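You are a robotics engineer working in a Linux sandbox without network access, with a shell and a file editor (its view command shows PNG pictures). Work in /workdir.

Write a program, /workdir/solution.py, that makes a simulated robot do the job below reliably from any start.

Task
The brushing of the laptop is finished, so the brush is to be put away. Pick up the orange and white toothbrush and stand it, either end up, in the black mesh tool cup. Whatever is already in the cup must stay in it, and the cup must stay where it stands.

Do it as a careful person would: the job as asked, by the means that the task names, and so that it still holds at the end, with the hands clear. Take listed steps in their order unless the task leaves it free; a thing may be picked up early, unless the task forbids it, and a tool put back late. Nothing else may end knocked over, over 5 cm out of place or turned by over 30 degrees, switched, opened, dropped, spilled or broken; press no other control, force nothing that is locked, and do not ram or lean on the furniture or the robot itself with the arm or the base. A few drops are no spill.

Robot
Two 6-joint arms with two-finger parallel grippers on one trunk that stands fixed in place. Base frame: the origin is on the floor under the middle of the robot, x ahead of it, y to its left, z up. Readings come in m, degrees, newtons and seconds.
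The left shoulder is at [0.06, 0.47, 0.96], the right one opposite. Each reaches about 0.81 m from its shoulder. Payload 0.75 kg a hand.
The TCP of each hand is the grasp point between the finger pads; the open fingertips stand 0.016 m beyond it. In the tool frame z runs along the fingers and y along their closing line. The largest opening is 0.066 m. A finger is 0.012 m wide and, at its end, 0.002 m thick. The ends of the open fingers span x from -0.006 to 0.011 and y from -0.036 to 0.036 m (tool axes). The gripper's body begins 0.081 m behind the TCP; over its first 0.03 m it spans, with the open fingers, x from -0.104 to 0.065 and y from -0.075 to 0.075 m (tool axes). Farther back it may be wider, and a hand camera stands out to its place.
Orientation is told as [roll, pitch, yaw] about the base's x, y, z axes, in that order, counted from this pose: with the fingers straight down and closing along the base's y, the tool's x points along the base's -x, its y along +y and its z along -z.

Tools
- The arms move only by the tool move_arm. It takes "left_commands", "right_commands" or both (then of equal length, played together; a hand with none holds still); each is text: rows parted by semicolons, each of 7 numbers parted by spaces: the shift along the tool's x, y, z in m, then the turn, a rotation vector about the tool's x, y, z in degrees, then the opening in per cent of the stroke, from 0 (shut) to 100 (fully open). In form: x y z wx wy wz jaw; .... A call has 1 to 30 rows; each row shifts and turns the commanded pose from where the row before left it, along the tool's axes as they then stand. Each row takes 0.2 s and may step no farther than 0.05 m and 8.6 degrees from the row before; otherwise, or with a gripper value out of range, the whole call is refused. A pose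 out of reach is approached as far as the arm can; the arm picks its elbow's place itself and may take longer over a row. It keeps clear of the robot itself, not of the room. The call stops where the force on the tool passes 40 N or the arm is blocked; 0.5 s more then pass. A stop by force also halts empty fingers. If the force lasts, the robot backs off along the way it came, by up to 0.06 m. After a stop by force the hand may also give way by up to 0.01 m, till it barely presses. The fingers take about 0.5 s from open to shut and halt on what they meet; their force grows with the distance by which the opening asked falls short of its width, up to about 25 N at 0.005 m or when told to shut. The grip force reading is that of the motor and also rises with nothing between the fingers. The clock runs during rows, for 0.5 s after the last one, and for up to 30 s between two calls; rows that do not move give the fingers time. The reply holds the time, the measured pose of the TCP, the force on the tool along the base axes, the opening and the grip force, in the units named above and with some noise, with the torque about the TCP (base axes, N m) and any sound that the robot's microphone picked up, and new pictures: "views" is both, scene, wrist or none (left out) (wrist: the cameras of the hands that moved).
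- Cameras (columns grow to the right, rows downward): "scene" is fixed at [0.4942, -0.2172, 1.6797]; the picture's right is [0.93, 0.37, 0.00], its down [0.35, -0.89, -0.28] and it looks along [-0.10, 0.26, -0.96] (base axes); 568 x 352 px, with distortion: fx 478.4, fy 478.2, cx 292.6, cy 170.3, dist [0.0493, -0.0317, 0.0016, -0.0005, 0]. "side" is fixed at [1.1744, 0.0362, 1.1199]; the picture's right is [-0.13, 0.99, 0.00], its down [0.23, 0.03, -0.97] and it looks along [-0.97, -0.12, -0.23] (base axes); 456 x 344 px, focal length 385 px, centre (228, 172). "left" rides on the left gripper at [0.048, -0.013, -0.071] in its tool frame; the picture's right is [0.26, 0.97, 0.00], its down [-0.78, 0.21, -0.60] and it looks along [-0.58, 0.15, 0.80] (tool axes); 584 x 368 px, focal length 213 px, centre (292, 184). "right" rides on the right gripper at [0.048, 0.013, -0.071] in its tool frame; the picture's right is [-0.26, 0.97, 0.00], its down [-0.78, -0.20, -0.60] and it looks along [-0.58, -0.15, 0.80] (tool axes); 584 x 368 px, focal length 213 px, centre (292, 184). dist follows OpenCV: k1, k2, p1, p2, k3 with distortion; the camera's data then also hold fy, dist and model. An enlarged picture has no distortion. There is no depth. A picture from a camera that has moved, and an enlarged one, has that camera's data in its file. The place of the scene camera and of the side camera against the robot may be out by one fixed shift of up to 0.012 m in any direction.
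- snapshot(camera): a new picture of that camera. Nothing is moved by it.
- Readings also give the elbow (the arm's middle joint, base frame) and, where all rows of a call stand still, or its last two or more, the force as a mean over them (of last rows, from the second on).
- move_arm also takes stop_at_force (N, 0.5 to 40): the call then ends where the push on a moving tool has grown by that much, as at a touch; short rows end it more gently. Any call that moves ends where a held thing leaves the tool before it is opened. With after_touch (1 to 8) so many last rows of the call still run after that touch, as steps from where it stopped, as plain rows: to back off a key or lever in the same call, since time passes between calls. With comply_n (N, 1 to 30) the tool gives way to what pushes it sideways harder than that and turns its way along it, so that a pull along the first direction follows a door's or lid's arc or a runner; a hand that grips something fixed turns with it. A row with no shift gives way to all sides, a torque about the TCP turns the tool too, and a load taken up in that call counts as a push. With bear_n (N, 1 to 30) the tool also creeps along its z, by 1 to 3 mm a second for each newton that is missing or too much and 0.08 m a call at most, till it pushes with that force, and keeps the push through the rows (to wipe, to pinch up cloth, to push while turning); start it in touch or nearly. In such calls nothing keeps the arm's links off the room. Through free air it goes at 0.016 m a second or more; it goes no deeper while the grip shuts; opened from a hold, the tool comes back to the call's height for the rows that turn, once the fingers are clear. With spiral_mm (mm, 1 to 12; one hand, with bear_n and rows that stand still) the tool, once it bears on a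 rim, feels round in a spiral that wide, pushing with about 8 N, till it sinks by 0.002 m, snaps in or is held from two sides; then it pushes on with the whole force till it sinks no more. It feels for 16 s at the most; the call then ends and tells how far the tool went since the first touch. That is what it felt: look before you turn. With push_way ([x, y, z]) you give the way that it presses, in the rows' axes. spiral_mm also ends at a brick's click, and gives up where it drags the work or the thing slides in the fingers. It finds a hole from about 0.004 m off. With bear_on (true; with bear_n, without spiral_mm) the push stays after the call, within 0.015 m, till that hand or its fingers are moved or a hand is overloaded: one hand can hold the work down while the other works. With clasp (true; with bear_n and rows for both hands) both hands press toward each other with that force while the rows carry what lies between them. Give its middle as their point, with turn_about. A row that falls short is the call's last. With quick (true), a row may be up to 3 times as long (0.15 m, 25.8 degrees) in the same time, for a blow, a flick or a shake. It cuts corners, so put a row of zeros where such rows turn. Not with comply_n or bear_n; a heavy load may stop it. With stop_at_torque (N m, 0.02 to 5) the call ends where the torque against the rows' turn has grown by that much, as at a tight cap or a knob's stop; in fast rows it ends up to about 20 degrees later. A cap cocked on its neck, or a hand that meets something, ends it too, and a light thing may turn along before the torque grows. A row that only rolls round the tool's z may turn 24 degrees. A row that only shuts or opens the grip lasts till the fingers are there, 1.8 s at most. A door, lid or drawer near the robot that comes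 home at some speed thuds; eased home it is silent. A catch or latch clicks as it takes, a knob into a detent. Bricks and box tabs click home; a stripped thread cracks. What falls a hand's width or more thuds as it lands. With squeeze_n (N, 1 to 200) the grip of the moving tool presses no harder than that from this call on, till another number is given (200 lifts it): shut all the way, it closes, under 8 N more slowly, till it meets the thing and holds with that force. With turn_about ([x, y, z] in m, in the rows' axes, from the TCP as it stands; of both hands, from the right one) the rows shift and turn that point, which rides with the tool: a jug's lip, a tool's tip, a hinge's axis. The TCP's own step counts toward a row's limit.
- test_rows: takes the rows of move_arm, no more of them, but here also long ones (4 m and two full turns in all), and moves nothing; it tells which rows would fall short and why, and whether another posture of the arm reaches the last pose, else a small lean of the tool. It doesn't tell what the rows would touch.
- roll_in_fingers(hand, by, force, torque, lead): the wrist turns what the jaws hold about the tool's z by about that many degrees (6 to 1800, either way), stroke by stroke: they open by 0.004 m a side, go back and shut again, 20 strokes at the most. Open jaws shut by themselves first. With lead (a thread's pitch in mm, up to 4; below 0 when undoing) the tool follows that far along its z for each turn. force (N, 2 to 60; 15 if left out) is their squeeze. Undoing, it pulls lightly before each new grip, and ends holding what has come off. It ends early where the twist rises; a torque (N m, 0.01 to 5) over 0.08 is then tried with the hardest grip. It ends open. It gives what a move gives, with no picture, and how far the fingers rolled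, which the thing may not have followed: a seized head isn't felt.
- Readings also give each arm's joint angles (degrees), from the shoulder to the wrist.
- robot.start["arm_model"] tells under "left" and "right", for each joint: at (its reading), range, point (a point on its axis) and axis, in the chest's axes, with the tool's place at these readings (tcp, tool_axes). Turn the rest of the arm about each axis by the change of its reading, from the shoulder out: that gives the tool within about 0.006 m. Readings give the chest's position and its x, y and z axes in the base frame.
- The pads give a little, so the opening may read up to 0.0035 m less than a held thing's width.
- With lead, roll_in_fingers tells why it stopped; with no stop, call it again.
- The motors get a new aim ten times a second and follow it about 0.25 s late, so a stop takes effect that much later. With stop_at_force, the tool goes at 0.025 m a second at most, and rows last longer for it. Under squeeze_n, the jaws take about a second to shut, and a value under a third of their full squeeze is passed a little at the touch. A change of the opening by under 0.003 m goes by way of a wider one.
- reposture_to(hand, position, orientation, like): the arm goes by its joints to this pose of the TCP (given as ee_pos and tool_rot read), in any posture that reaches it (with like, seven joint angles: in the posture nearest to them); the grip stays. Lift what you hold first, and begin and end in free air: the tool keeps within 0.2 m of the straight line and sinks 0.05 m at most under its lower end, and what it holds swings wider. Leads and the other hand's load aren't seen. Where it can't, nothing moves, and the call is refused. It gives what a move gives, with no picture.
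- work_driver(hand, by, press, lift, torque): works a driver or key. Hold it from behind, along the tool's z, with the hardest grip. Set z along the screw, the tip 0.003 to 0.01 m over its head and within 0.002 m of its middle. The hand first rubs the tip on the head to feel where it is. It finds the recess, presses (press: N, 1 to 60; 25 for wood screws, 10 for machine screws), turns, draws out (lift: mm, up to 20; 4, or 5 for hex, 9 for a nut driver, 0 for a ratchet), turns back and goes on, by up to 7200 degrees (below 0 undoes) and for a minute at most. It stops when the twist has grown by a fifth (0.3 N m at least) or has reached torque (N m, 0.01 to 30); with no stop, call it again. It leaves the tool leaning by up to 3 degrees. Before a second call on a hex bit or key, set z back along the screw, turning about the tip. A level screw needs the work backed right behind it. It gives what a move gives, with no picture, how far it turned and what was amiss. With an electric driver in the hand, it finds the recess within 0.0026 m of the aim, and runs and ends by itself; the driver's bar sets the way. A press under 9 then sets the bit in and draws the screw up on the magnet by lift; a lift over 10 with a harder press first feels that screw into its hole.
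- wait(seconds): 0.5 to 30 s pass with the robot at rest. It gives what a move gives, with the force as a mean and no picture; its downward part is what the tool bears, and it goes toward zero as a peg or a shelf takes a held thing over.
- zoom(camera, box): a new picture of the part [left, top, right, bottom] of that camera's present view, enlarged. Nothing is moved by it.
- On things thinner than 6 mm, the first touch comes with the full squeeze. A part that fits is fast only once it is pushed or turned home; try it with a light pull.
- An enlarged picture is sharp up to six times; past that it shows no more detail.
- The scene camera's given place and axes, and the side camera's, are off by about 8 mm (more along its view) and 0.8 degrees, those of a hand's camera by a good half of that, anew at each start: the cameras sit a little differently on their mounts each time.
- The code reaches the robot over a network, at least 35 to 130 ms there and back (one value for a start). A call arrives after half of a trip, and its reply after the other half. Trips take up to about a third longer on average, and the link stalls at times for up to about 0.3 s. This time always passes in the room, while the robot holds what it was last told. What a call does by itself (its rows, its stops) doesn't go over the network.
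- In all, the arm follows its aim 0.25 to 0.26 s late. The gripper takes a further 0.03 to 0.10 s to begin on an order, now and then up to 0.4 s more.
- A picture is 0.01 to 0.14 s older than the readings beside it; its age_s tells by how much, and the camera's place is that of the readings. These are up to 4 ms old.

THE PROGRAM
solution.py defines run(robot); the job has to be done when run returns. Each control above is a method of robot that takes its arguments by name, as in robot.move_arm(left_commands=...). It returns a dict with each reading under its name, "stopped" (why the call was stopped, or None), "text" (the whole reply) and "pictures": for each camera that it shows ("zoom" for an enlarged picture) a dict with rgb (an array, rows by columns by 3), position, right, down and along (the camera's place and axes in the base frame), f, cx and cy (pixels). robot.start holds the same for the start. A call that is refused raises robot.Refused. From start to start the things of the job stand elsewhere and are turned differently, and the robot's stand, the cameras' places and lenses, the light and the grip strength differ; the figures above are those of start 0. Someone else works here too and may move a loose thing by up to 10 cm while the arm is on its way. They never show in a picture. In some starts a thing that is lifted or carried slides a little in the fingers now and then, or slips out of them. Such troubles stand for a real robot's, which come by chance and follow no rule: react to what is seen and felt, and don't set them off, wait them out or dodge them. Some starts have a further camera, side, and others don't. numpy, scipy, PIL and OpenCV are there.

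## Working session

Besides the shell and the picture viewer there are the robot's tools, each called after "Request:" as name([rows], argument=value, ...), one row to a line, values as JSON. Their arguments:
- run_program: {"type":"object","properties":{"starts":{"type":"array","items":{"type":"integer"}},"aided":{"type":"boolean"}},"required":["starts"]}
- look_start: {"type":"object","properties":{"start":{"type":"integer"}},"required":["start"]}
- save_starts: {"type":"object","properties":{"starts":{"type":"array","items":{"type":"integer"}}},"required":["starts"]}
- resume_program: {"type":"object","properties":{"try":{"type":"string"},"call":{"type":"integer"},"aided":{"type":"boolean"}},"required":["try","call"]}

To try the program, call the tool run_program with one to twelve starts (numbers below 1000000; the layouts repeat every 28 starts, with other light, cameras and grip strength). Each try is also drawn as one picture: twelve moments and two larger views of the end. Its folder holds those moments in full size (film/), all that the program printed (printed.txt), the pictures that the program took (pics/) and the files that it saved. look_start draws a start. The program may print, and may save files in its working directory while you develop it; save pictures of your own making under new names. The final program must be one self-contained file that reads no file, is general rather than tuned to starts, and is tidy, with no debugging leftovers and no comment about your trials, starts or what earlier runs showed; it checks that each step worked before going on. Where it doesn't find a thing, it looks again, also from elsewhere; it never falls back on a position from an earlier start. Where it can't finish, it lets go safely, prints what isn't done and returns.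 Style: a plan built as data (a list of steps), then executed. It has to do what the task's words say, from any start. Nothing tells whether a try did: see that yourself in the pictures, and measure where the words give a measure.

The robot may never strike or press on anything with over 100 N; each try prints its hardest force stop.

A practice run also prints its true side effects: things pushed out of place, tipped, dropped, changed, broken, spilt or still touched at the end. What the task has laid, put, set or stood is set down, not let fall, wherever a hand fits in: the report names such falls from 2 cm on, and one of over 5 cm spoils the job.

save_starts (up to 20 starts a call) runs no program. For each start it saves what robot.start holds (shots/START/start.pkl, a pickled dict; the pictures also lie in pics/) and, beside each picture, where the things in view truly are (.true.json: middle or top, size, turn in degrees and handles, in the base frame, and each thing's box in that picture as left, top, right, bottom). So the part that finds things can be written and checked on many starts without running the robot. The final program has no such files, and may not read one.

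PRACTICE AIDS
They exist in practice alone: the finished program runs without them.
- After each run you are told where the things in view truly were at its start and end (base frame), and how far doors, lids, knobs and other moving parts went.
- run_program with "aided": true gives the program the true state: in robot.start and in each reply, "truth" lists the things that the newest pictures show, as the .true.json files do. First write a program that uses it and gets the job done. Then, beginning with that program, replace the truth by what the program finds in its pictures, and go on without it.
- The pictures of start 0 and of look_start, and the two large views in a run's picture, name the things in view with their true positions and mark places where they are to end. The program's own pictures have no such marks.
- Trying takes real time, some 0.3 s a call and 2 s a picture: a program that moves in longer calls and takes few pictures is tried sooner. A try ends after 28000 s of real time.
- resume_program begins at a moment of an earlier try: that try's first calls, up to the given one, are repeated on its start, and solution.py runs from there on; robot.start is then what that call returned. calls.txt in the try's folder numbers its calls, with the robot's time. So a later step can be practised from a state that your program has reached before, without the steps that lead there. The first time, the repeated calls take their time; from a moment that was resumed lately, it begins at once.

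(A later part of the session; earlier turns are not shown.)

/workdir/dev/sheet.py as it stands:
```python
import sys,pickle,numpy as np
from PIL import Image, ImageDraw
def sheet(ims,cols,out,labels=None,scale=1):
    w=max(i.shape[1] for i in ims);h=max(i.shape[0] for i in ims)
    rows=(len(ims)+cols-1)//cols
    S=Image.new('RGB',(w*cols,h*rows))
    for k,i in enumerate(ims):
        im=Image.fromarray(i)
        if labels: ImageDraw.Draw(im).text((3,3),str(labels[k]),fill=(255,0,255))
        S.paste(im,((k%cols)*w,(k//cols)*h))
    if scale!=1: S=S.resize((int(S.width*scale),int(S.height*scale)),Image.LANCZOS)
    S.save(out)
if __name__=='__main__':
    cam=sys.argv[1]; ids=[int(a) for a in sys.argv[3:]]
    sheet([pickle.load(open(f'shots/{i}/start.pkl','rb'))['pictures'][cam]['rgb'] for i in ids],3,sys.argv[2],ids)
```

```bash
cd /workdir && wc -l dev/main.py && python3 dev/replay.py runs/009_start36 -v -p /tmp/a.png 2>&1 | head -200
```

```text
996 dev/main.py
  1 clear the l n=10 [ 281.  328. 1079.] F [ 9 -7  8] w 0.0658 B ([0.582, 0.047, 0.777], 8.0, 83, 0.767) C ([0.58, -0.08], 0)  
  2 clear the r n= 8 [ 282. -327. 1080.] F [10  8  5] w 0.0662 B ([0.582, 0.047, 0.777], 8.0, 83, 0.767) C ([0.58, -0.08], 0)  
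  6 reach for l n=20 [409.  48. 883.] F [-8 17  2] w 0.036 B ([0.582, 0.047, 0.777], 8.0, 83, 0.767) C ([0.58, -0.08], 0)  
   grip left (8, True, np.float64(45.0), np.float64(0.0), 55)
   [7] wrist match 0.46 [  0.575   0.072  11.5   -30.   ] d [0. 6.]
  9 centre th l n= 8 [460.  44. 837.] F [-11  18   3] w 0.036 B ([0.582, 0.047, 0.777], 8.0, 83, 0.767) C ([0.58, -0.08], 0)  
   [10] wrist match 0.71 [  0.576   0.072  12.    -30.   ] d [ 1. -1.]
 11 centre th l n= 4 [490.  53. 815.] F [-14  19   5] w 0.036 B ([0.582, 0.047, 0.777], 8.0, 83, 0.767) C ([0.58, -0.08], 0)  
   [12] wrist match 0.77 [  0.575   0.069  12.    -30.   ] d [-1. -3.]
 13 pinch it  l n= 5 [522.  56. 809.] F [-14  18   4] w 0.036 B ([0.582, 0.047, 0.777], 8.0, 83, 0.767) C ([0.58, -0.08], 0)  
 14 pinch it  l n= 1 [523.  56. 808.] F [-6  7  4] w 0.036 B ([0.582, 0.047, 0.777], 8.0, 83, 0.767) C ([0.58, -0.08], 0)  
 15 pinch it  l n= 1 [523.  56. 805.] F [-6  6  6] w 0.036 B ([0.582, 0.047, 0.777], 8.0, 83, 0.767) C ([0.58, -0.08], 0)  
 16 pinch it  l n= 1 [524.  55. 804.] F [ 2 -4  4] w 0.036 B ([0.582, 0.047, 0.777], 8.0, 83, 0.767) C ([0.58, -0.08], 0)  
 17 pinch it  l n= 1 [523.  56. 800.] F [-4  3  4] w 0.036 B ([0.582, 0.047, 0.777], 8.0, 83, 0.767) C ([0.58, -0.08], 0)  
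 18 pinch it  l n= 1 [524.  56. 799.] F [ 3 -5  5] w 0.036 B ([0.582, 0.047, 0.777], 8.0, 83, 0.767) C ([0.58, -0.08], 0)  
 19 pinch it  l n= 1 [523.  56. 795.] F [ 1 -2  5] w 0.036 B ([0.582, 0.047, 0.777], 8.0, 83, 0.767) C ([0.58, -0.08], 0)  
 20 pinch it  l n= 1 [523.  57. 792.] F [-2  0  5] w 0.036 B ([0.582, 0.047, 0.777], 8.0, 83, 0.767) C ([0.58, -0.08], 0)  
 21 pinch it  l n= 1 [523.  57. 790.] F [ 4 -7  4] w 0.036 B ([0.582, 0.047, 0.777], 8.0, 83, 0.767) C ([0.58, -0.08], 0)  
 22 pinch it  l n= 1 [523.  57. 788.] F [ 4 -6  4] w 0.036 B ([0.582, 0.047, 0.777], 8.0, 83, 0.767) C ([0.58, -0.08], 0)  
 23 pinch it  l n= 1 [523.  58. 784.] F [ 3 -5  4] w 0.036 B ([0.582, 0.047, 0.777], 8.0, 83, 0.767) C ([0.58, -0.08], 0)  
 24 pinch it  l n= 1 [523.  58. 782.] F [ 3 -6  5] w 0.036 B ([0.582, 0.047, 0.777], 8.0, 83, 0.767) C ([0.58, -0.08], 0)  
 25 pinch it  l n= 1 [523.  58. 782.] F [ 0 -3  7] w 0.0358 B ([0.582, 0.047, 0.777], 8.0, 83, 0.767) C ([0.58, -0.08], 0)  
 26 pinch it  l n= 1 [523.  58. 782.] F [-8  5 12] w 0.0351 B ([0.582, 0.047, 0.777], 8.0, 83, 0.767) C ([0.58, -0.08], 0)  
 27 pinch it  l n= 1 [523.  58. 782.] F [-4  4  8] w 0.0351 B ([0.582, 0.047, 0.777], 8.0, 83, 0.767) C ([0.58, -0.08], 0)  
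 28 pinch it  l n= 1 [523.  58. 782.] F [ 4 -6  6] w 0.0357 B ([0.582, 0.047, 0.777], 8.0, 83, 0.767) C ([0.58, -0.08], 0)  
 29 pinch it  l n= 4 [521.  55. 782.] F [ 6 -8  3] w 0.0105 B ([0.582, 0.044, 0.777], 8.0, 81, 0.768) C ([0.58, -0.08], 0)  
 30 lift it   l n=15 [521.  60. 928.] F [-2  4 -9] w 0.0105 B ([0.585, 0.053, 0.925], 10.0, 84, 0.916) C ([0.58, -0.08], 0)  
 32 turn the  l n=19 [ 503.  -40. 1071.] F [ 26 -24   7] w 0.0105 B ([0.533, -0.064, 1.01], -11.0, 63, 0.921) C ([0.58, -0.08], 0)  
   [33] held match 0.75 dpinch [12.  2.  0.] dtip [16.  6. 24.] tip [ 0.58  -0.054  0.962]
 34 turn the  l n=30 [ 510.  -17. 1053.] F [ 14 -21   2] w 0.0105 B ([0.532, -0.084, 1.032], -66.0, 142, 0.991) C ([0.58, -0.08], 0)  
 35 turn the  l n=16 [ 490.  -34. 1065.] F [ 4 -7  5] w 0.0105 B ([0.516, -0.075, 1.021], -34.0, 104, 0.938) C ([0.58, -0.08], 0)  
   [36] held match 0.71 dpinch [-14. -20.   0.] dtip [ -2. -36.  12.] tip [ 0.564 -0.095  0.969]
   way [-0.94   0.342  0.   ] axis [-0.508  0.315  0.802] toolz [ 0.894 -0.335 -0.297] shift [-0.003 -0.017  0.   ]
 37 aim its t l n= 3 [ 489.   -6. 1044.] F [ 10 -20  -2] w 0.0105 B ([0.513, -0.045, 0.997], -33.0, 102, 0.913) C ([0.58, -0.08], 0)  
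 38 aim its t l n= 5 [ 491.    1. 1027.] F [ 2 -6  4] w 0.0105 B ([0.514, -0.041, 0.979], -36.0, 104, 0.895) C ([0.58, -0.08], 0)  
   [39] held match 0.79 dpinch [-5.  0.  0.] dtip [-6.  2. -3.] tip [ 0.557 -0.059  0.929]
 40 guide the l n= 9 [532. -31. 976.] F [-17  25  -3] w 0.0105 B ([0.55, -0.049, 0.921], -16.0, 92, 0.826) C ([0.58, -0.078], 0)  
   [41] held match 0.56 dpinch [ 4. 15.  0.] dtip [15. 21.  2.] tip [ 0.577 -0.037  0.855]
Could not guide the tip into the cup: the tip has not gone into the free part of the cup.
 42 lift it   l n= 9 [ 532.  -30. 1061.] F [-9 14 -2] w 0.0104 B ([0.552, -0.042, 1.006], -14.0, 92, 0.911) C ([0.579, -0.078], 0)  
 43 see where l n= 6 [ 541.   87. 1047.] F [ 17 -17   4] w 0.0104 B ([0.559, 0.072, 0.99], -9.0, 90, 0.895) C ([0.579, -0.078], 0)  
 46 turn the  l n= 6 [ 500.  -24. 1061.] F [-10  17  -2] w 0.0104 B ([0.522, -0.056, 1.01], -39.0, 101, 0.919) C ([0.579, -0.078], 0)  
   [47] held match 0.80 dpinch [-2. -9.  0.] dtip [-11. -15.  -3.] tip [ 0.55  -0.068  0.947]
   way [-0.906  0.423  0.   ] axis [-0.327  0.241  0.914] toolz [ 0.811 -0.322 -0.488] shift [-0.004 -0.01   0.   ]
 48 aim its t l n= 2 [ 514.  -16. 1062.] F [ 3 -7  5] w 0.0104 B ([0.535, -0.049, 1.011], -39.0, 101, 0.92) C ([0.579, -0.078], 0)  
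 49 aim its t l n= 6 [ 515.  -14. 1026.] F [ 2 -4  6] w 0.0104 B ([0.534, -0.048, 0.974], -40.0, 100, 0.883) C ([0.579, -0.078], 0)  
   [50] held match 0.79 dpinch [-3.  0.  0.] dtip [-2.  1.  0.] tip [ 0.562 -0.057  0.912]
 51 guide the l n= 7 [532. -33. 973.] F [-19  26  -4] w 0.0104 B ([0.548, -0.053, 0.916], -28.0, 94, 0.821) C ([0.579, -0.078], 0)  
   [52] held match 0.74 dpinch [8. 5. 0.] dtip [ 7.  8. 20.] tip [ 0.567 -0.048  0.868]
 53 set it on l n= 9 [543. -46. 923.] F [-16  22   7] w 0.0104 B ([0.557, -0.065, 0.867], -26.0, 93, 0.772) C ([0.579, -0.078], 0)  
 54 set it on l n= 1 [542. -46. 923.] F [ 12 -16  11] w 0.0104 B ([0.557, -0.066, 0.867], -24.0, 92, 0.772) C ([0.579, -0.078], 0)  
 55 set it on l n= 1 [534. -49. 921.] F [ 14 -20  10] w 0.0106 B ([0.552, -0.068, 0.866], -15.0, 91, 0.772) C ([0.579, -0.078], 0)  
 56 set it on l n= 1 [533. -50. 921.] F [ 11 -17  11] w 0.0106 B ([0.551, -0.069, 0.866], -15.0, 91, 0.772) C ([0.58, -0.078], 0)  
 57 set it on l n= 1 [533. -50. 921.] F [ 11 -15  11] w 0.0106 B ([0.552, -0.069, 0.866], -15.0, 91, 0.772) C ([0.58, -0.078], 0)  
 58 set it on l n= 1 [533. -50. 921.] F [ 6 -6  8] w 0.0106 B ([0.552, -0.069, 0.866], -15.0, 91, 0.772) C ([0.58, -0.078], 0)  
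Could not set it on the floor of the cup: the brush has caught on something above the floor of the cup.
 59 lift it   l n=12 [ 529.  -50. 1017.] F [-4  5 -1] w 0.0102 B ([0.552, -0.065, 0.972], -20.0, 94, 0.878) C ([0.58, -0.078], 0)  
 60 see where l n= 7 [ 534.   87. 1008.] F [ 16 -17   2] w 0.0101 B ([0.553, 0.067, 0.951], -22.0, 93, 0.856) C ([0.58, 0.029], 0)  
 63 turn the  l n= 3 [ 509.   77. 1028.] F [ 13 -15  -2] w 0.0101 B ([0.531, 0.045, 0.974], -24.0, 90, 0.885) C ([0.58, 0.03], 0)  
   [64] held match 0.78 dpinch [  3. -12.   0.] dtip [  3. -15.   0.] tip [0.568 0.039 0.934]
   way [-0.985  0.174  0.   ] axis [-0.422  0.169  0.891] toolz [ 0.789 -0.404 -0.463] shift [ 0.006 -0.016  0.   ]
 65 aim its t l n= 1 [ 501.   84. 1028.] F [ 12 -14  -2] w 0.0101 B ([0.523, 0.051, 0.974], -25.0, 90, 0.885) C ([0.58, 0.03], 0)  
 66 aim its t l n= 4 [ 501.   88. 1020.] F [ 2 -5  5] w 0.0101 B ([0.523, 0.054, 0.965], -26.0, 90, 0.877) C ([0.58, 0.03], 0)  
   [67] held match 0.78 dpinch [-3. -3.  0.] dtip [-5. -3. -1.] tip [0.559 0.045 0.927]
 68 guide the l n= 9 [524.  77. 956.] F [-13  14  -1] w 0.0104 B ([0.542, 0.058, 0.897], -9.0, 86, 0.803) C ([0.577, 0.035], 0)  
 69 guide the l n= 1 [527.  74. 953.] F [-13  15  -2] w 0.0104 B ([0.545, 0.055, 0.895], -9.0, 86, 0.801) C ([0.577, 0.036], 0)  
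   [70] held match 0.65 dpinch [-2. 11.  0.] dtip [6. 9. 2.] tip [0.568 0.06  0.85 ]
 71 set it on l n= 7 [537.  61. 924.] F [-12  12  11] w 0.0101 B ([0.552, 0.043, 0.866], 1.0, 84, 0.771) C ([0.577, 0.036], 0)  
 72 set it on l n= 1 [534.  61. 923.] F [  9 -10  12] w 0.0101 B ([0.55, 0.042, 0.865], 1.0, 83, 0.77) C ([0.577, 0.036], 0)  
 73 set it on l n= 1 [528.  63. 922.] F [  9 -12  10] w 0.0106 B ([0.547, 0.044, 0.864], -3.0, 84, 0.77) C ([0.577, 0.036], 0)  
 74 set it on l n= 1 [528.  63. 922.] F [ 11 -12  11] w 0.0105 B ([0.547, 0.044, 0.864], -3.0, 84, 0.77) C ([0.577, 0.036], 0)  
 75 set it on l n= 1 [529.  63. 922.] F [ 5 -7 12] w 0.0107 B ([0.547, 0.044, 0.864], -4.0, 84, 0.77) C ([0.577, 0.035], 0)  
 76 set it on l n= 1 [528.  64. 921.] F [ 4 -2  6] w 0.0107 B ([0.547, 0.044, 0.864], -4.0, 84, 0.77) C ([0.577, 0.035], 0)  
Could not set it on the floor of the cup: the brush has caught on something above the floor of the cup.
 77 lift it   l n=11 [ 527.   65. 1013.] F [-2  2 -9] w 0.0104 B ([0.552, 0.048, 0.957], -8.0, 86, 0.863) C ([0.573, 0.034], 0)  
 78 see where l n=10 [ 528.  204. 1022.] F [ 14 -10   2] w 0.0103 B ([0.554, 0.187, 0.964], -10.0, 86, 0.871) C ([0.573, 0.034], 0)  
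 81 turn the  l n=30 [ 512.  145. 1022.] F [-14   8  -3] w 0.0104 B ([0.562, 0.103, 1.0], -26.0, 64, 0.971) C ([0.573, 0.034], 0)  
 82 turn the  l n=19 [ 515.  110. 1036.] F [-15   7  -2] w 0.0104 B ([0.538, 0.078, 0.974], -42.0, 82, 0.884) C ([0.573, 0.034], 0)  
   [83] held match 0.77 dpinch [ 8. -8.  0.] dtip [11. -3. -1.] tip [0.567 0.058 0.941]
   way [-0.866  0.5    0.   ] axis [-0.316  0.282  0.906] toolz [ 0.467 -0.703 -0.537] shift [ 0.011 -0.014  0.   ]
 84 aim its t l n= 1 [ 511.  109. 1030.] F [14 -7  1] w 0.0104 B ([0.533, 0.077, 0.967], -43.0, 83, 0.876) C ([0.573, 0.034], 0)  
 85 aim its t l n= 4 [ 506.  110. 1013.] F [ 6 -3  4] w 0.0104 B ([0.527, 0.078, 0.951], -43.0, 83, 0.861) C ([0.573, 0.034], 0)  
   [86] held match 0.78 dpinch [0. 0. 0.] dtip [-2. -1. -1.] tip [0.557 0.057 0.918]
 87 guide the l n= 8 [518.  91. 960.] F [-15  10  -1] w 0.0104 B ([0.535, 0.069, 0.895], -33.0, 84, 0.8) C ([0.568, 0.04], 2)  
Could not guide the tip into the cup: the cup is no longer where it was.
 89 lift it   l n= 9 [ 520.   89. 1031.] F [ 0  1 -9] w 0.0104 B ([0.538, 0.068, 0.965], -31.0, 85, 0.87) C ([0.568, 0.042], 0)  
 90 see where l n= 6 [ 522.  206. 1043.] F [18 -6  2] w 0.0104 B ([0.539, 0.188, 0.974], -32.0, 85, 0.879) C ([0.568, 0.042], 0)  
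 93 turn the  l n=30 [ 529.  102. 1058.] F [-10   7  -4] w 0.0103 B ([0.563, 0.055, 1.016], -53.0, 117, 0.958) C ([0.568, 0.042], 0)  
 94 turn the  l n=26 [ 518.   31. 1020.] F [ 21 -28   6] w 0.0103 B ([0.55, 0.034, 0.969], 42.0, 66, 0.878) C ([0.568, 0.042], 0)  
   [95] held match 0.76 dpinch [-5. 21.  0.] dtip [ 14.  30. -13.] tip [0.58  0.08  0.909]
   way [ 0.342 -0.94   0.   ] axis [-0.378 -0.326  0.867] toolz [ 0.694 -0.035 -0.719] shift [0.006 0.008 0.   ]
 96 aim its t l n= 3 [ 503.    2. 1043.] F [-17  27 -10] w 0.0103 B ([0.537, 0.005, 0.993], 37.0, 67, 0.902) C ([0.568, 0.042], 0)  
 97 aim its t l n= 4 [ 505.   -2. 1020.] F [  5 -10   8] w 0.0103 B ([0.538, 0.001, 0.969], 39.0, 67, 0.878) C ([0.568, 0.042], 0)  
   [98] held match 0.87 dpinch [1. 0. 0.] dtip [-3. -4. -3.] tip [0.566 0.041 0.905]
 99 guide the l n= 9 [534.  15. 998.] F [-8  9 -1] w 0.0103 B ([0.553, 0.017, 0.935], 63.0, 78, 0.84) C ([0.568, 0.042], 0)  
101 set it on l n= 9 [553.  37. 936.] F [ 7 -8  7] w 0.0103 B ([0.562, 0.034, 0.868], 130.0, 88, 0.772) C ([0.568, 0.042], 0)  
102 set it on l n= 1 [554.  38. 935.] F [ 22 -23  13] w 0.0103 B ([0.562, 0.034, 0.868], 132.0, 88, 0.772) C ([0.568, 0.042], 0)  
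103 set it on l n= 1 [555.  38. 935.] F [ 22 -21  14] w 0.0103 B ([0.562, 0.034, 0.868], 132.0, 88, 0.772) C ([0.568, 0.042], 0)  
104 set it on l n= 1 [553.  41. 936.] F [-25  22  -5] w 0.0103 B ([0.561, 0.037, 0.868], 134.0, 89, 0.773) C ([0.568, 0.042], 0)  
105 let go an l n= 4 [554.  42. 932.] F [ 8 -8  6] w 0.0331 B ([0.573, 0.024, 0.852], 122.0, 93, 0.77) C ([0.568, 0.042], 0)  
106 let go an l n= 5 [554.  43. 969.] F [-8  7  0] w 0.0331 B ([0.573, 0.024, 0.852], 122.0, 93, 0.77) C ([0.568, 0.042], 0)  
107 let go an l n=12 [546.  49. 982.] F [ 2 -2 -7] w 0.0331 B ([0.573, 0.024, 0.852], 122.0, 93, 0.77) C ([0.568, 0.042], 0)  
108 let go an l n=30 [ 294.  318. 1093.] F [10 -7  6] w 0.0331 B ([0.573, 0.024, 0.852], 122.0, 93, 0.77) C ([0.568, 0.042], 0)  
109 let go an l n= 1 [ 283.  326. 1091.] F [10 -7  7] w 0.0331 B ([0.573, 0.024, 0.852], 122.0, 93, 0.77) C ([0.568, 0.042], 0)  
   [110] standing 0.59
The toothbrush stands in the cup.
```

```bash
cd /workdir && sed -n 1,520p dev/main.py
```

```text
"""Stand the orange and white toothbrush in the black mesh tool cup.

The brush is pinched near one end with the fingers slanting along it, turned long end
down, aimed at a free part of the cup with the scene camera and lowered until it rests.
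The steps are listed in PLAN at the end of the file. Lengths are in m, angles in degrees.
"""
from collections import namedtuple

import cv2
import numpy as np
from scipy.spatial.transform import Rotation

UP = np.array([0.0, 0.0, 1.0])
FINGERS_DOWN = np.diag([-1.0, 1.0, -1.0])

# The work place.
TABLE = 0.77
WORK_AREA, WORK_RADIUS = np.array([0.6, 0.0, TABLE]), 0.36
LOW_CLUTTER, TALL_CLUTTER = 0.025, 0.2       # the laptop's base; its screen and what stands as far back
TALL_FROM_EDGE = 0.225
CUP_RADIUS, CUP_HEIGHT = 0.044, 0.101
STICK_RADIUS = 0.007

# The brush, as stations along it from the handle's end to the head.
BRUSH_LENGTH, HANDLE_LENGTH, BRUSH_REST = 0.19, 0.105, 0.007
STATIONS = np.arange(0.005, 0.186, 0.005)
BEND = np.interp(STATIONS, [0.1, 0.12, 0.135, 0.157, 0.163], [0, -0.0045, -0.0075, -0.008, -0.001])
HALF_WIDTH = np.interp(STATIONS, [0, 0.015, 0.1, 0.13, 0.157, 0.163],
                       [0.004, 0.006, 0.006, 0.0035, 0.003, 0.007])

# The gripper, in its tool frame.
STROKE = 0.066
PINCH = np.array([0.004, 0.0, 0.009])
FINGER_OUTLINE = np.array([[0.0098, 0.0115, 0], [0.0073, 0, 0.016], [-0.0023, 0, 0.016], [-0.0052, 0, 0]])
LONGEST_REACH = 0.598

# How the job is done.
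GRIP_FROM_END = 0.045
LOOKS_AT_BRUSH = (0.13, 0.07, 0.04)     # distances back along the fingers
HOVER = CUP_HEIGHT + 0.06               # height of the brush's tip on arrival
OVER_RIM, UNDER_RIM = CUP_HEIGHT + 0.035, CUP_HEIGHT - 0.015
ENTRY_OFFSET, LEAN = 0.013, 13.0
CREEP_STEP, TOUCH_FORCE = 0.003, 2.5
MOST_SETBACKS = 8

Pose = namedtuple('Pose', 'p R')
Grip = namedtuple('Grip', 'arm station head_down slant roll jaw')
Step = namedtuple('Step', 'name action retry')


class Setback(Exception):
    """A step's check failed."""


# ---------------------------------------------------------------- geometry

def norm(v):
    return np.linalg.norm(v, axis=-1)


def unit(v):
    return v / np.maximum(norm(v), 1e-9)[..., None]


def dot(a, b):
    return (a * b).sum(-1)


def heading(angle):
    a = np.radians(angle)
    return np.stack([np.cos(a), np.sin(a), 0 * a], -1)


def level(xy):
    return np.concatenate([xy[..., :2], 0 * xy[..., :1]], -1)


def turn(axis, angle):
    return Rotation.from_rotvec(axis * np.asarray(angle)[..., None], degrees=True).as_matrix()


def angle_between(Ra, Rb):
    return np.degrees(np.arccos(np.clip(((Ra * Rb).sum((-1, -2)) - 1) / 2, -1, 1)))


def frame(z, toward):
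    """Axes with the given z, and x as near to `toward` as can be."""
    y = unit(np.cross(z, toward))
    return np.stack([np.cross(y, z), y, z], -1)


def placed(pose, points):
    """Tool points in the base frame, for one pose or many."""
    return pose.p[..., None, :] + points @ np.swapaxes(pose.R, -1, -2)


def stand_off(pose, back):
    """A pose drawn back along the fingers, and a little more along the table."""
    z = pose.R[..., 2]
    return Pose(pose.p - back * (z + 0.17 * unit(level(z))), pose.R)


def segment_distance(points, a, b):
    t = np.clip(dot(points - a, b - a) / dot(b - a, b - a), 0, 1)
    return norm(points - a - t[..., None] * (b - a))


def prism_distance(outside, above):
    """Signed distance to an upright prism, from those to its side and its top."""
    return np.hypot(np.maximum(outside, 0), np.maximum(above, 0)) + np.minimum(np.maximum(outside, above), 0)


def ramp(value, zero, one):
    return np.clip((value - zero) / (one - zero), 0, 1)


def span(half, step):
    return np.arange(-round(half / step), round(half / step) + 1) * step


def grid(*axes):
    return np.stack(np.meshgrid(*axes, indexing='ij'), -1).reshape(-1, len(axes)).astype(float)


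def search(score, seeds, steps):
    """The best of the seeds, refined in shrinking steps, and its score."""
    values = np.concatenate([score(part) for part in np.array_split(seeds, len(seeds) // 4000 + 1)])
    best = seeds[values.argmax()]
    for shrink in (0.5, 0.5, 0.25, 0.25):
        near = best + shrink * grid(*[(-step, 0, step) for step in steps])
        values = score(near)
        best = near[values.argmax()]
    return best, values.max()


def spine(middle, axis, face):
    """The brush's centre line; its axis points to the head, its bristles along `face`."""
    along = (STATIONS - BRUSH_LENGTH / 2)[:, None] * axis[..., None, :]
    return middle[..., None, :] + along + BEND[:, None] * face[..., None, :]


def lying(brush):
    """Centre line of a brush on the table, given as x, y, yaw and roll."""
    axis, roll = heading(brush[..., 2]), np.radians(brush[..., 3:])
    face = np.cross(UP, axis) * np.cos(roll) - UP * np.abs(np.sin(roll))
    return spine(level(brush) + (TABLE + BRUSH_REST) * UP, axis, face)


def upright(tip, top, facing, head_down):
    """Centre line of a brush whose lower end is at `tip` and that passes through `top`."""
    axis = unit(top - tip)
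    middle = tip + axis * BRUSH_LENGTH / 2
    return spine(middle, -axis if head_down else axis, frame(axis, heading(facing))[..., 0])


def hand_points(jaw, side):
    """Points on the surface of a gripper and its camera; the first four are the fingertips."""
    gap, both = STROKE * jaw / 200, (-1, 1)
    fingers = [(x, s * (gap + thickness), z)
               for z, back, front, thickness in ((0.016, -0.003, 0.008, 0.002), (0, -0.006, 0.011, 0.012),
                                                 (-0.015, -0.014, 0.018, 0.019), (-0.03, -0.022, 0.026, 0.026),
                                                 (-0.05, -0.031, 0.033, 0.031))
               for s in both for x in (back, front)]
    body = [(s * (0.032 - 0.15 * abs(y)), y, z)
            for y in np.linspace(-0.077, 0.077, 9) for s in (-1, 0, 1) for z in (-0.07, -0.097)]
    camera = [(x, side * y, z) for x, z in ((0.06, -0.075), (0.047, -0.063)) for y in (0.003, 0.023)]
    motor = [(x, y, z) for x, z in ((-0.065, -0.08), (-0.1, -0.079), (-0.118, -0.1), (-0.075, -0.128))
             for y in (-0.028, 0, 0.028)]
    wrist = [(0.03 * a, 0.03 * b, z) for z in (-0.13, -0.17, -0.21) for a in both for b in both]
    return np.array(fingers + body + camera + motor + wrist)


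# ---------------------------------------------------------------- seeing

class View:
    """A picture with its camera, and maps (0 to 1) of its colours against the table's wood."""

    def __init__(self, picture, spot, shift=0.0):
        self.picture, self.spot = picture, spot
        self.eye = np.array(picture['position'], float) + shift
        self.axes = np.array([picture['right'], picture['down'], picture['along']], float)
        rgb = cv2.GaussianBlur(picture['rgb'].astype(np.float32), (0, 0), 0.7) + 8
        around = self.sample(rgb, level(spot) + grid(span(0.12, 0.004), span(0.12, 0.004), [TABLE]))
        around = around[around[:, 0] > 0] if around.any() else rgb.reshape(-1, 3)
        wood = np.median(around[around[:, 0] >= np.percentile(around[:, 0], 60)], axis=0)
        r, g, b = np.moveaxis(rgb / wood, -1, 0)
        warm, lit = (r - b) / (r + b), ramp(r, 0.35, 0.55)
        grey = ramp(warm, -0.03, -0.08)
        self.light = np.log(r + g)
        self.dark = ramp(g, 0.75, 0.3)
        self.table = ramp(g, 0.55, 0.7) * (1 - grey) * ramp(warm, 0.25, 0.15)
        self.orange = np.maximum(ramp(warm, 0.27, 0.42) * lit, ramp(r - b, 0.25, 0.42)) * ramp(g / r, 0.4, 0.5)
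        self.pale = grey * ramp(rgb[..., 2] / wood[0], 0.33, 0.48)
        self.vivid = np.maximum(ramp(g / r, 0.5, 0.4) * lit, ramp(g / r, 1.4, 1.8))

    def pixels(self, points):
        camera = self.picture
        d = (points - self.eye) @ self.axes.T
        depth = np.maximum(d[..., 2], 1e-3)
        x, y = d[..., 0] / depth, d[..., 1] / depth
        if 'dist' in camera:
            k1, k2, p1, p2, k3 = camera['dist']
            r2 = np.minimum(x * x + y * y, 1)
            gain = 1 + r2 * (k1 + r2 * (k2 + r2 * k3))
            x, y = (x * gain + 2 * p1 * x * y + p2 * (r2 + 2 * x * x),
                    y * gain + 2 * p2 * x * y + p1 * (r2 + 2 * y * y))
        return np.stack([camera['cx'] + camera['f'] * x, camera['cy'] + camera.get('fy', camera['f']) * y], -1)

    def scale(self, points):
        """Pixels to the metre at these points."""
        return self.picture['f'] / np.maximum((points - self.eye) @ self.axes[2], 1e-3)

    @staticmethod
    def at(image, pixels):
        flat = pixels.astype(np.float32).reshape(-1, 2)
        rows = np.pad(flat, ((0, -len(flat) % 1024), (0, 0))).reshape(-1, 1024, 2)
        values = cv2.remap(image.astype(np.float32), rows, None, cv2.INTER_LINEAR)
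        return values.reshape(-1, *image.shape[2:])[:len(flat)].reshape(pixels.shape[:-1] + image.shape[2:])

    def sample(self, image, points):
        return self.at(image, self.pixels(points))

    def paint(self, image, a, b, width, value):
        ends = [tuple(self.pixels(p).astype(int).tolist()) for p in (a, b)]
        cv2.line(image, *ends, value, int(np.clip(width * self.scale(b), 1, 500)))

    def ignore(self, sticks):
        for foot, top in sticks:
            self.paint(self.pale, foot, top, 0.016, 0)
        return self


def brush_match(view, lines):
    """How well each centre line has the brush's colours on it, and none beside or beyond it.

    The second result is the length of the line that the picture shows.
    """
    u, scale = view.pixels(lines), view.scale(lines)[..., None]
    along = unit(u[:, -1] - u[:, 0])[:, None]
    across, width = along[..., ::-1] * [1, -1] * scale, HALF_WIDTH[:, None]
    colours = np.dstack([view.orange, view.pale])
    wanted, unwanted = np.where(STATIONS[:, None] < HANDLE_LENGTH, [1, 0.6], [0.7, 1]), np.array([1, 0.8])
    inside = sum(view.at(colours, u + across * width * k) for k in (-0.6, 0, 0.6)) / 3
    beside = sum(view.at(colours, u + across * (width + 0.003) * k) for k in (-1, 1)) / 2
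    match = dot(inside, wanted) - beside @ unwanted
    for end, way in ((0, -1), (-1, 1)):
        beyond = u[:, [end]] + way * along * scale[:, [end]] * np.array([[0.007], [0.009], [0.012]])
        match[:, end] -= (view.at(colours, beyond) @ unwanted).sum(-1)
    shown = view.at(np.ones_like(view.pale), u) * (np.abs(dot(np.gradient(u, axis=1), along)) + 0.1)
    return dot(match, shown) / (shown.sum(-1) + 1e-6), shown.sum(-1) / view.scale(view.spot)


def fit_brush(view, lines, seeds, steps, firmness=0.0):
    """The values whose line covers the most of the brush, drawn to zero by `firmness`; and its match."""
    def score(x):
        match, length = brush_match(view, lines(x))
        return 10 * (match - 0.25) * length - dot(firmness * x, x)

    best, _ = search(score, seeds, steps)
    match, length = brush_match(view, lines(best[None]))
    return best, match[0] * min(1, length[0] / 0.02)


def find_lying_brush(view, centre, radius):
    """The brush on the table as (x, y, yaw, roll), and its match. Orange bars give the places to try."""
    side, near, yaws = span(radius, 0.003), span(0.054, 0.003), np.arange(0.0, 180, 6)
    spots = level(centre) + grid(side, side, [TABLE + BRUSH_REST])
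    orange = view.sample(view.orange, spots).reshape(len(side), -1)
    along, across = (grid(near, near, [0]) @ heading(yaws + angle).T for angle in (0, 90))

    def stripe(offset):
        masks = (abs(along) < 0.05) & (abs(across - offset) < 0.006)
        return np.array([cv2.filter2D(orange, -1, (m / m.sum()).reshape(len(near), -1)).ravel() for m in masks.T])

    bars = stripe(0) - np.maximum(stripe(-0.018), stripe(0.018))
    found = []
    for _ in range(6):
        way, spot = np.unravel_index(bars.argmax(), bars.shape)
        bars[:, norm(spots - spots[spot]) < 0.06] = -1
        slide, aside, yaw, flip, roll = grid(span(0.09, 0.006), span(0.006, 0.003), yaws[way] + span(6, 3),
                                             [0, 180], [0, 90, 180]).T
        middles = spots[spot] + slide[:, None] * heading(yaw) + aside[:, None] * heading(yaw + 90)
        brush, match = fit_brush(view, lying, np.c_[middles[:, :2], yaw + flip, roll], [0.004, 0.004, 2, 60])
        line = lying(brush)
        shown = view.sample(np.ones_like(view.pale), line).mean()
        found.append((brush, match * shown * (view.sample(view.orange, line).mean() > 0.03)))
    return max(found, key=lambda f: f[1])


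def track_lying_brush(view, brush, pivot, radius):
    """Find a known brush again from a hand, which may be pitched a little about `pivot`."""
    along, across = heading(brush[2]), heading(brush[2] + 90)

    def moved(x):
        shift = x[..., :1] * along + x[..., 1:2] * across
        return brush + np.concatenate([shift[..., :2], x[..., 2:3], 0 * x[..., :1]], -1)

    def lines(x):
        return pivot + (lying(moved(x)) - pivot) @ turn(across, x[:, 3])

    seeds = grid(span(radius, 0.005), span(radius, 0.003), span(9, 3), span(4, 4))
    best, match = fit_brush(view, lines, seeds, [0.005, 0.002, 2, 3], np.array([0.12 / radius ** 2, 0, 0, 0.001]))
    return moved(best), match


def find_held_brush(view, pinch, tip, head_down):
    """Where the pinch and the lower tip of a hanging brush are seen, and the match."""
    def ends(x):
        top = pinch + level(x[..., 2:4])
        return top + unit(tip + level(x) - top) * (norm(tip - pinch) + x[..., 4:5]), top

    def lines(x):
        return upright(*ends(x), x[:, 5], head_down)

    seeds = grid(*[span(0.06, 0.006)] * 2, *[span(0.018, 0.006)] * 2, span(0.02, 0.02), [0, 90, 180, 270])
    best, match = fit_brush(view, lines, seeds, [0.005] * 4 + [0, 60], np.array([8, 8, 60, 60, 100, 0]))
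    seen_tip, seen_pinch = ends(best)
    return seen_pinch, seen_tip, match


def match_standing_brush(view, cup):
    """How well the picture shows a brush that stands on the cup's floor and leans in its mouth."""
    seeds = grid(span(0.036, 0.009), span(0.036, 0.009), np.arange(0, 360, 5), [0.026, 0.037], [0, 90, 180, 270])
    found = []
    for head_down in (False, True):
        def lines(x):
            foot = level(x) * np.minimum(1, 0.038 / (norm(x[:, :2]) + 1e-9))[:, None]
            mouth = heading(x[:, 2]) * np.minimum(x[:, 3:4], 0.04) + CUP_HEIGHT * UP
            return upright(cup + foot, cup + mouth, x[:, 4], head_down)

        best, match = fit_brush(view, lines, seeds, [0.006, 0.006, 4, 0.006, 60])
        found.append(match * (view.sample(view.orange, lines(best[None])).mean() > 0.05))
    return max(found)


def find_cup(view, centre, radius):
    """The middle of the cup's foot, from its dark rim and base against the table, and the match."""
    ring = heading(np.arange(0.0, 360, 10))

    def score(xy):
        circles = level(xy)[:, None, None] + (TABLE + np.array([0.003, CUP_HEIGHT - 0.002]))[:, None, None] * UP
        inner = view.sample(view.dark, circles + (CUP_RADIUS - 0.002) * ring)
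        return 2 * (inner * view.sample(view.table, circles + (CUP_RADIUS + 0.003) * ring)).mean((1, 2))

    xy, match = search(score, centre[:2] + grid(span(radius, 0.003), span(radius, 0.003)), [0.002, 0.002])
    return level(xy) + TABLE * UP, match


def find_contents(view, cup):
    """The tools that lean in the cup, each as its foot and its top."""
    shown = np.maximum(view.pale, view.vivid)
    at_rim, across = grid(np.arange(0, 360, 4), np.arange(120, 241, 6)).T
    feet = cup + 0.035 * heading(at_rim + across)
    rises = cup + 0.037 * heading(at_rim) + CUP_HEIGHT * UP - feet
    handles = feet[:, None] + np.linspace(0.55, 1.05, 12)[:, None] * rises[:, None]
    sticks = []
    for _ in range(4):
        match = view.sample(cv2.GaussianBlur(shown, (0, 0), 0.003 * view.scale(cup)), handles).mean(-1)
        if match.max() < 0.25:
            break
        foot, rise = feet[match.argmax()], rises[match.argmax()]
        lengths = np.arange(1, 1.35, 0.02)
        length = lengths[view.sample(shown, foot + lengths[:, None] * rise) > 0.3].max(initial=1)
        sticks.append((foot, foot + (length + 0.07) * rise))
        view.paint(shown, *sticks[-1], 0.022, 0)
    return sticks


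def find_mount_error(view, pose, opening):
    """How far a hand camera sits from its given place (tool axes), told by the fingertips."""
    outline = FINGER_OUTLINE + [0, opening / 2, 0]

    def score(shift):
        total = -300 * dot(shift, shift)
        for side in (-1, 1):
            u = view.pixels(placed(pose, outline * [1, side, 1] - shift[:, None]))
            edges = np.diff(u, axis=1)[:, :, None]
            on = u[:, :-1, None] + edges * np.linspace(0.05, 0.95, 8)[:, None]
            out = unit(edges)[..., ::-1] * [-1.5, 1.5] * side
            contrast = view.at(view.light, on + out) - view.at(view.light, on - out)
            total = total + np.clip(contrast, -0.3, 1).mean((1, 2)) / 2
        return total

    return search(score, grid(*[span(0.012, 0.0012)] * 3), [0.001] * 3)


class Room:
    """What stands on the table, as the scene camera shows it."""
    CELL = 0.003

    def __init__(self):
        self.cup, self.sticks = None, []
        self.shift = np.zeros(3)        # from where the arm reads a place to where this camera sees it
        self.free = []                  # (height, map of the distance to things of that height)

    def map_clutter(self, view, brush):
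        """Distance from each place to the nearest thing on the table but the brush and the cup."""
        side = span(WORK_RADIUS, self.CELL)
        spots = (WORK_AREA + grid(side, side, [0])).reshape(len(side), len(side), 3)
        wood = view.table.copy()
        view.paint(wood, *lying(brush)[[0, -1]], 0.03, 1)
        view.paint(wood, self.cup, self.cup + CUP_HEIGHT * UP, 2 * CUP_RADIUS + 0.014, 1)
        for foot, top in self.sticks:
            view.paint(wood, foot, top, 0.03, 1)
        bare = cv2.morphologyEx(np.uint8(view.sample(view.table, spots) > 0.5), cv2.MORPH_OPEN, np.ones((5, 5)))
        count, labels, stats, _ = cv2.connectedComponentsWithStats(bare)
        if count > 1:
            front_edge = spots[labels == 1 + stats[1:, cv2.CC_STAT_AREA].argmax(), 0].min()
            covered = (spots[..., 0] > front_edge + 0.01) & (view.sample(1 - wood, spots) > 0.8)
            clutter = cv2.morphologyEx(np.uint8(covered), cv2.MORPH_OPEN, np.ones((3, 3)))
            tall = clutter * np.uint8(spots[..., 0] > front_edge + TALL_FROM_EDGE)
            self.free = [(height, self.CELL * (cv2.distanceTransform(1 - mask, cv2.DIST_L2, 5)
                                               - cv2.distanceTransform(mask, cv2.DIST_L2, 5)))
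                         for height, mask in ((LOW_CLUTTER, clutter), (TALL_CLUTTER, tall)) if mask.any()]

    def gap_to_contents(self, points):
        gaps = [segment_distance(points + self.shift, *stick) - STICK_RADIUS for stick in self.sticks]
        return np.min(gaps + [np.ones(points.shape[:-1])], axis=0)

    def gap_to_wall(self, points):
        """Room between points and the cup's thin wall, from inside or outside."""
        d = points + self.shift - self.cup
        return prism_distance(np.abs(norm(d[..., :2]) - CUP_RADIUS), d[..., 2] - CUP_HEIGHT)

    def gap(self, points):
        """Room between points and anything that stands on the table."""
        seen = points + self.shift
        above, gaps = seen[..., 2] - TABLE, [self.gap_to_contents(points)]
        cells = np.rint((seen - WORK_AREA + WORK_RADIUS)[..., :2] / self.CELL).astype(int)
        for height, free in self.free:
            x, y = np.moveaxis(np.clip(cells, 0, len(free) - 1), -1, 0)
            gaps.append(prism_distance(free[x, y], above - height))
        if self.cup is not None:
            gaps.append(prism_distance(norm((seen - self.cup)[..., :2]) - CUP_RADIUS, above - CUP_HEIGHT))
        return np.min(gaps, axis=0)

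    def in_cup(self, way, height):
        """A point over the cup's floor, where the arm reads it."""
        return self.cup - self.shift + way + height * UP

    def free_way(self):
        """The level direction in which a brush has the most room to go down and to lean."""
        ways = heading(np.arange(0.0, 360, 5))[:, None]
        heights = np.linspace(0, 0.14, 15)[:, None]
        gaps = [self.gap_to_contents(self.in_cup(ways * out, heights))
                for out in (ENTRY_OFFSET + 0.005, heights * 0.35)]
        room = np.minimum(np.concatenate(gaps, -1), 0.03)
        return ways[np.argmax(room.min(-1) + room.mean(-1) - 1e-4 * ways[:, 0, 0]), 0]


# ---------------------------------------------------------------- moving

class Arm:
    """One arm's kinematics and motions. Rows are reckoned from the measured pose."""

    def __init__(self, job, name):
        start = job.robot.start
        model, chest = start['arm_model'][name], np.array(start['chest position'])
        self.job, self.name, self.jaw = job, name, 100
        self.points, self.axes, self.at = np.array(model['point']) + chest, np.array(model['axis']), model['at']
        self.home = Pose(np.array(model['tcp']) + chest, np.array(model['tool_axes']).T)
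        self.shoulder, elbow, wrist = self.points[[1, 3, 5]]
        self.upper, self.fore, self.hand = norm(elbow - self.shoulder), norm(wrist - elbow), norm(self.home.p - wrist)
        self.side = np.sign(self.axes[0][2])
        self.raised = np.degrees(np.arccos((elbow - self.shoulder)[2] / self.upper)) - self.at[1]
        self.mount_error, self.mount_match = np.zeros(3), 0.3
        self.drag = 4.0     # the upward force that friction alone shows while the tool sinks

    def reading(self, key):
        return self.job.readings[f'{self.name}_{key}']

    def pose(self):
        turned = Rotation.from_euler('xyz', self.reading('tool_rot'), degrees=True).as_matrix()
        return Pose(np.array(self.reading('ee_pos')), turned @ FINGERS_DOWN)

    def pinching(self):
        return self.jaw == 0 and 0.0012 < self.reading('grip_width') < 0.022

    def forward(self, joints):
        p, R = self.home
        for i in (6, 5, 4, 3, 1, 0):
            T = turn(self.axes[i], joints[:, i] - self.at[i])
            p, R = self.points[i] + (T @ (p - self.points[i])[..., None])[..., 0], T @ R
        return Pose(p, R)

    def inverse(self, pose):
        """Joint angles with the elbow up; a wrist out of reach is drawn in."""
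        y, z = pose.R[..., 1], pose.R[..., 2]
        wrist = pose.p - self.hand * z - self.shoulder
        azimuth = np.degrees(np.arctan2(wrist[..., 1], wrist[..., 0]))
        slope, d = np.arccos(wrist[..., 2] / norm(wrist)), np.minimum(norm(wrist), LONGEST_REACH)
        upper = slope - np.arccos(np.clip((self.upper ** 2 + d * d - self.fore ** 2) / (2 * self.upper * d), -1, 1))
        fore = slope + np.arccos(np.clip((self.fore ** 2 + d * d - self.upper ** 2) / (2 * self.fore * d), -1, 1))
        forearm = heading(azimuth) * np.sin(fore)[..., None] + UP * np.cos(fore)[..., None]
        hinge, bend = heading(azimuth + 90), unit(np.cross(forearm, z))
        twist = np.arctan2(dot(z, hinge), dot(z, np.cross(hinge, forearm)))
        pitch = np.arccos(np.clip(dot(forearm, z), -1, 1))
        roll = np.arctan2(dot(np.cross(bend, y), z), dot(bend, y))
        lift = np.degrees(upper) - self.raised
        return np.stack([self.side * azimuth, lift, 0 * lift, np.degrees(fore) - lift, self.side * np.degrees(twist),
                         np.degrees(pitch), self.side * np.degrees(roll)], -1)

    def ease(self, pose):
        """How far a pose is inside the arm's limits, as a length."""
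        q = self.inverse(pose)
        reach = norm(pose.p - self.hand * pose.R[..., 2] - self.shoulder)
        spare = np.minimum.reduce([69 - q[..., 1], q[..., 5] - 10, 168 - abs(q[..., 4]), 165 - abs(q[..., 6])])
        return np.minimum(LONGEST_REACH + 0.003 - reach, 0.003 * spare)

    def links(self, pose):
        """Points along the forearm and the upper arm."""
        q = self.inverse(pose)
        slope = np.radians(q[..., 1:2] + self.raised)
        elbow = self.shoulder + self.upper * (heading(self.side * q[..., 0]) * np.sin(slope) + UP * np.cos(slope))
        t = np.linspace(0, 1, 8)[:, None]
        return np.concatenate([elbow[..., None, :] + t * (end - elbow)[..., None, :]
                               for end in (pose.p - self.hand * pose.R[..., 2], self.shoulder)], -2)

    def arc(self, start, end):
        """Poses from start to end with the joints turning evenly, a row apart."""
```

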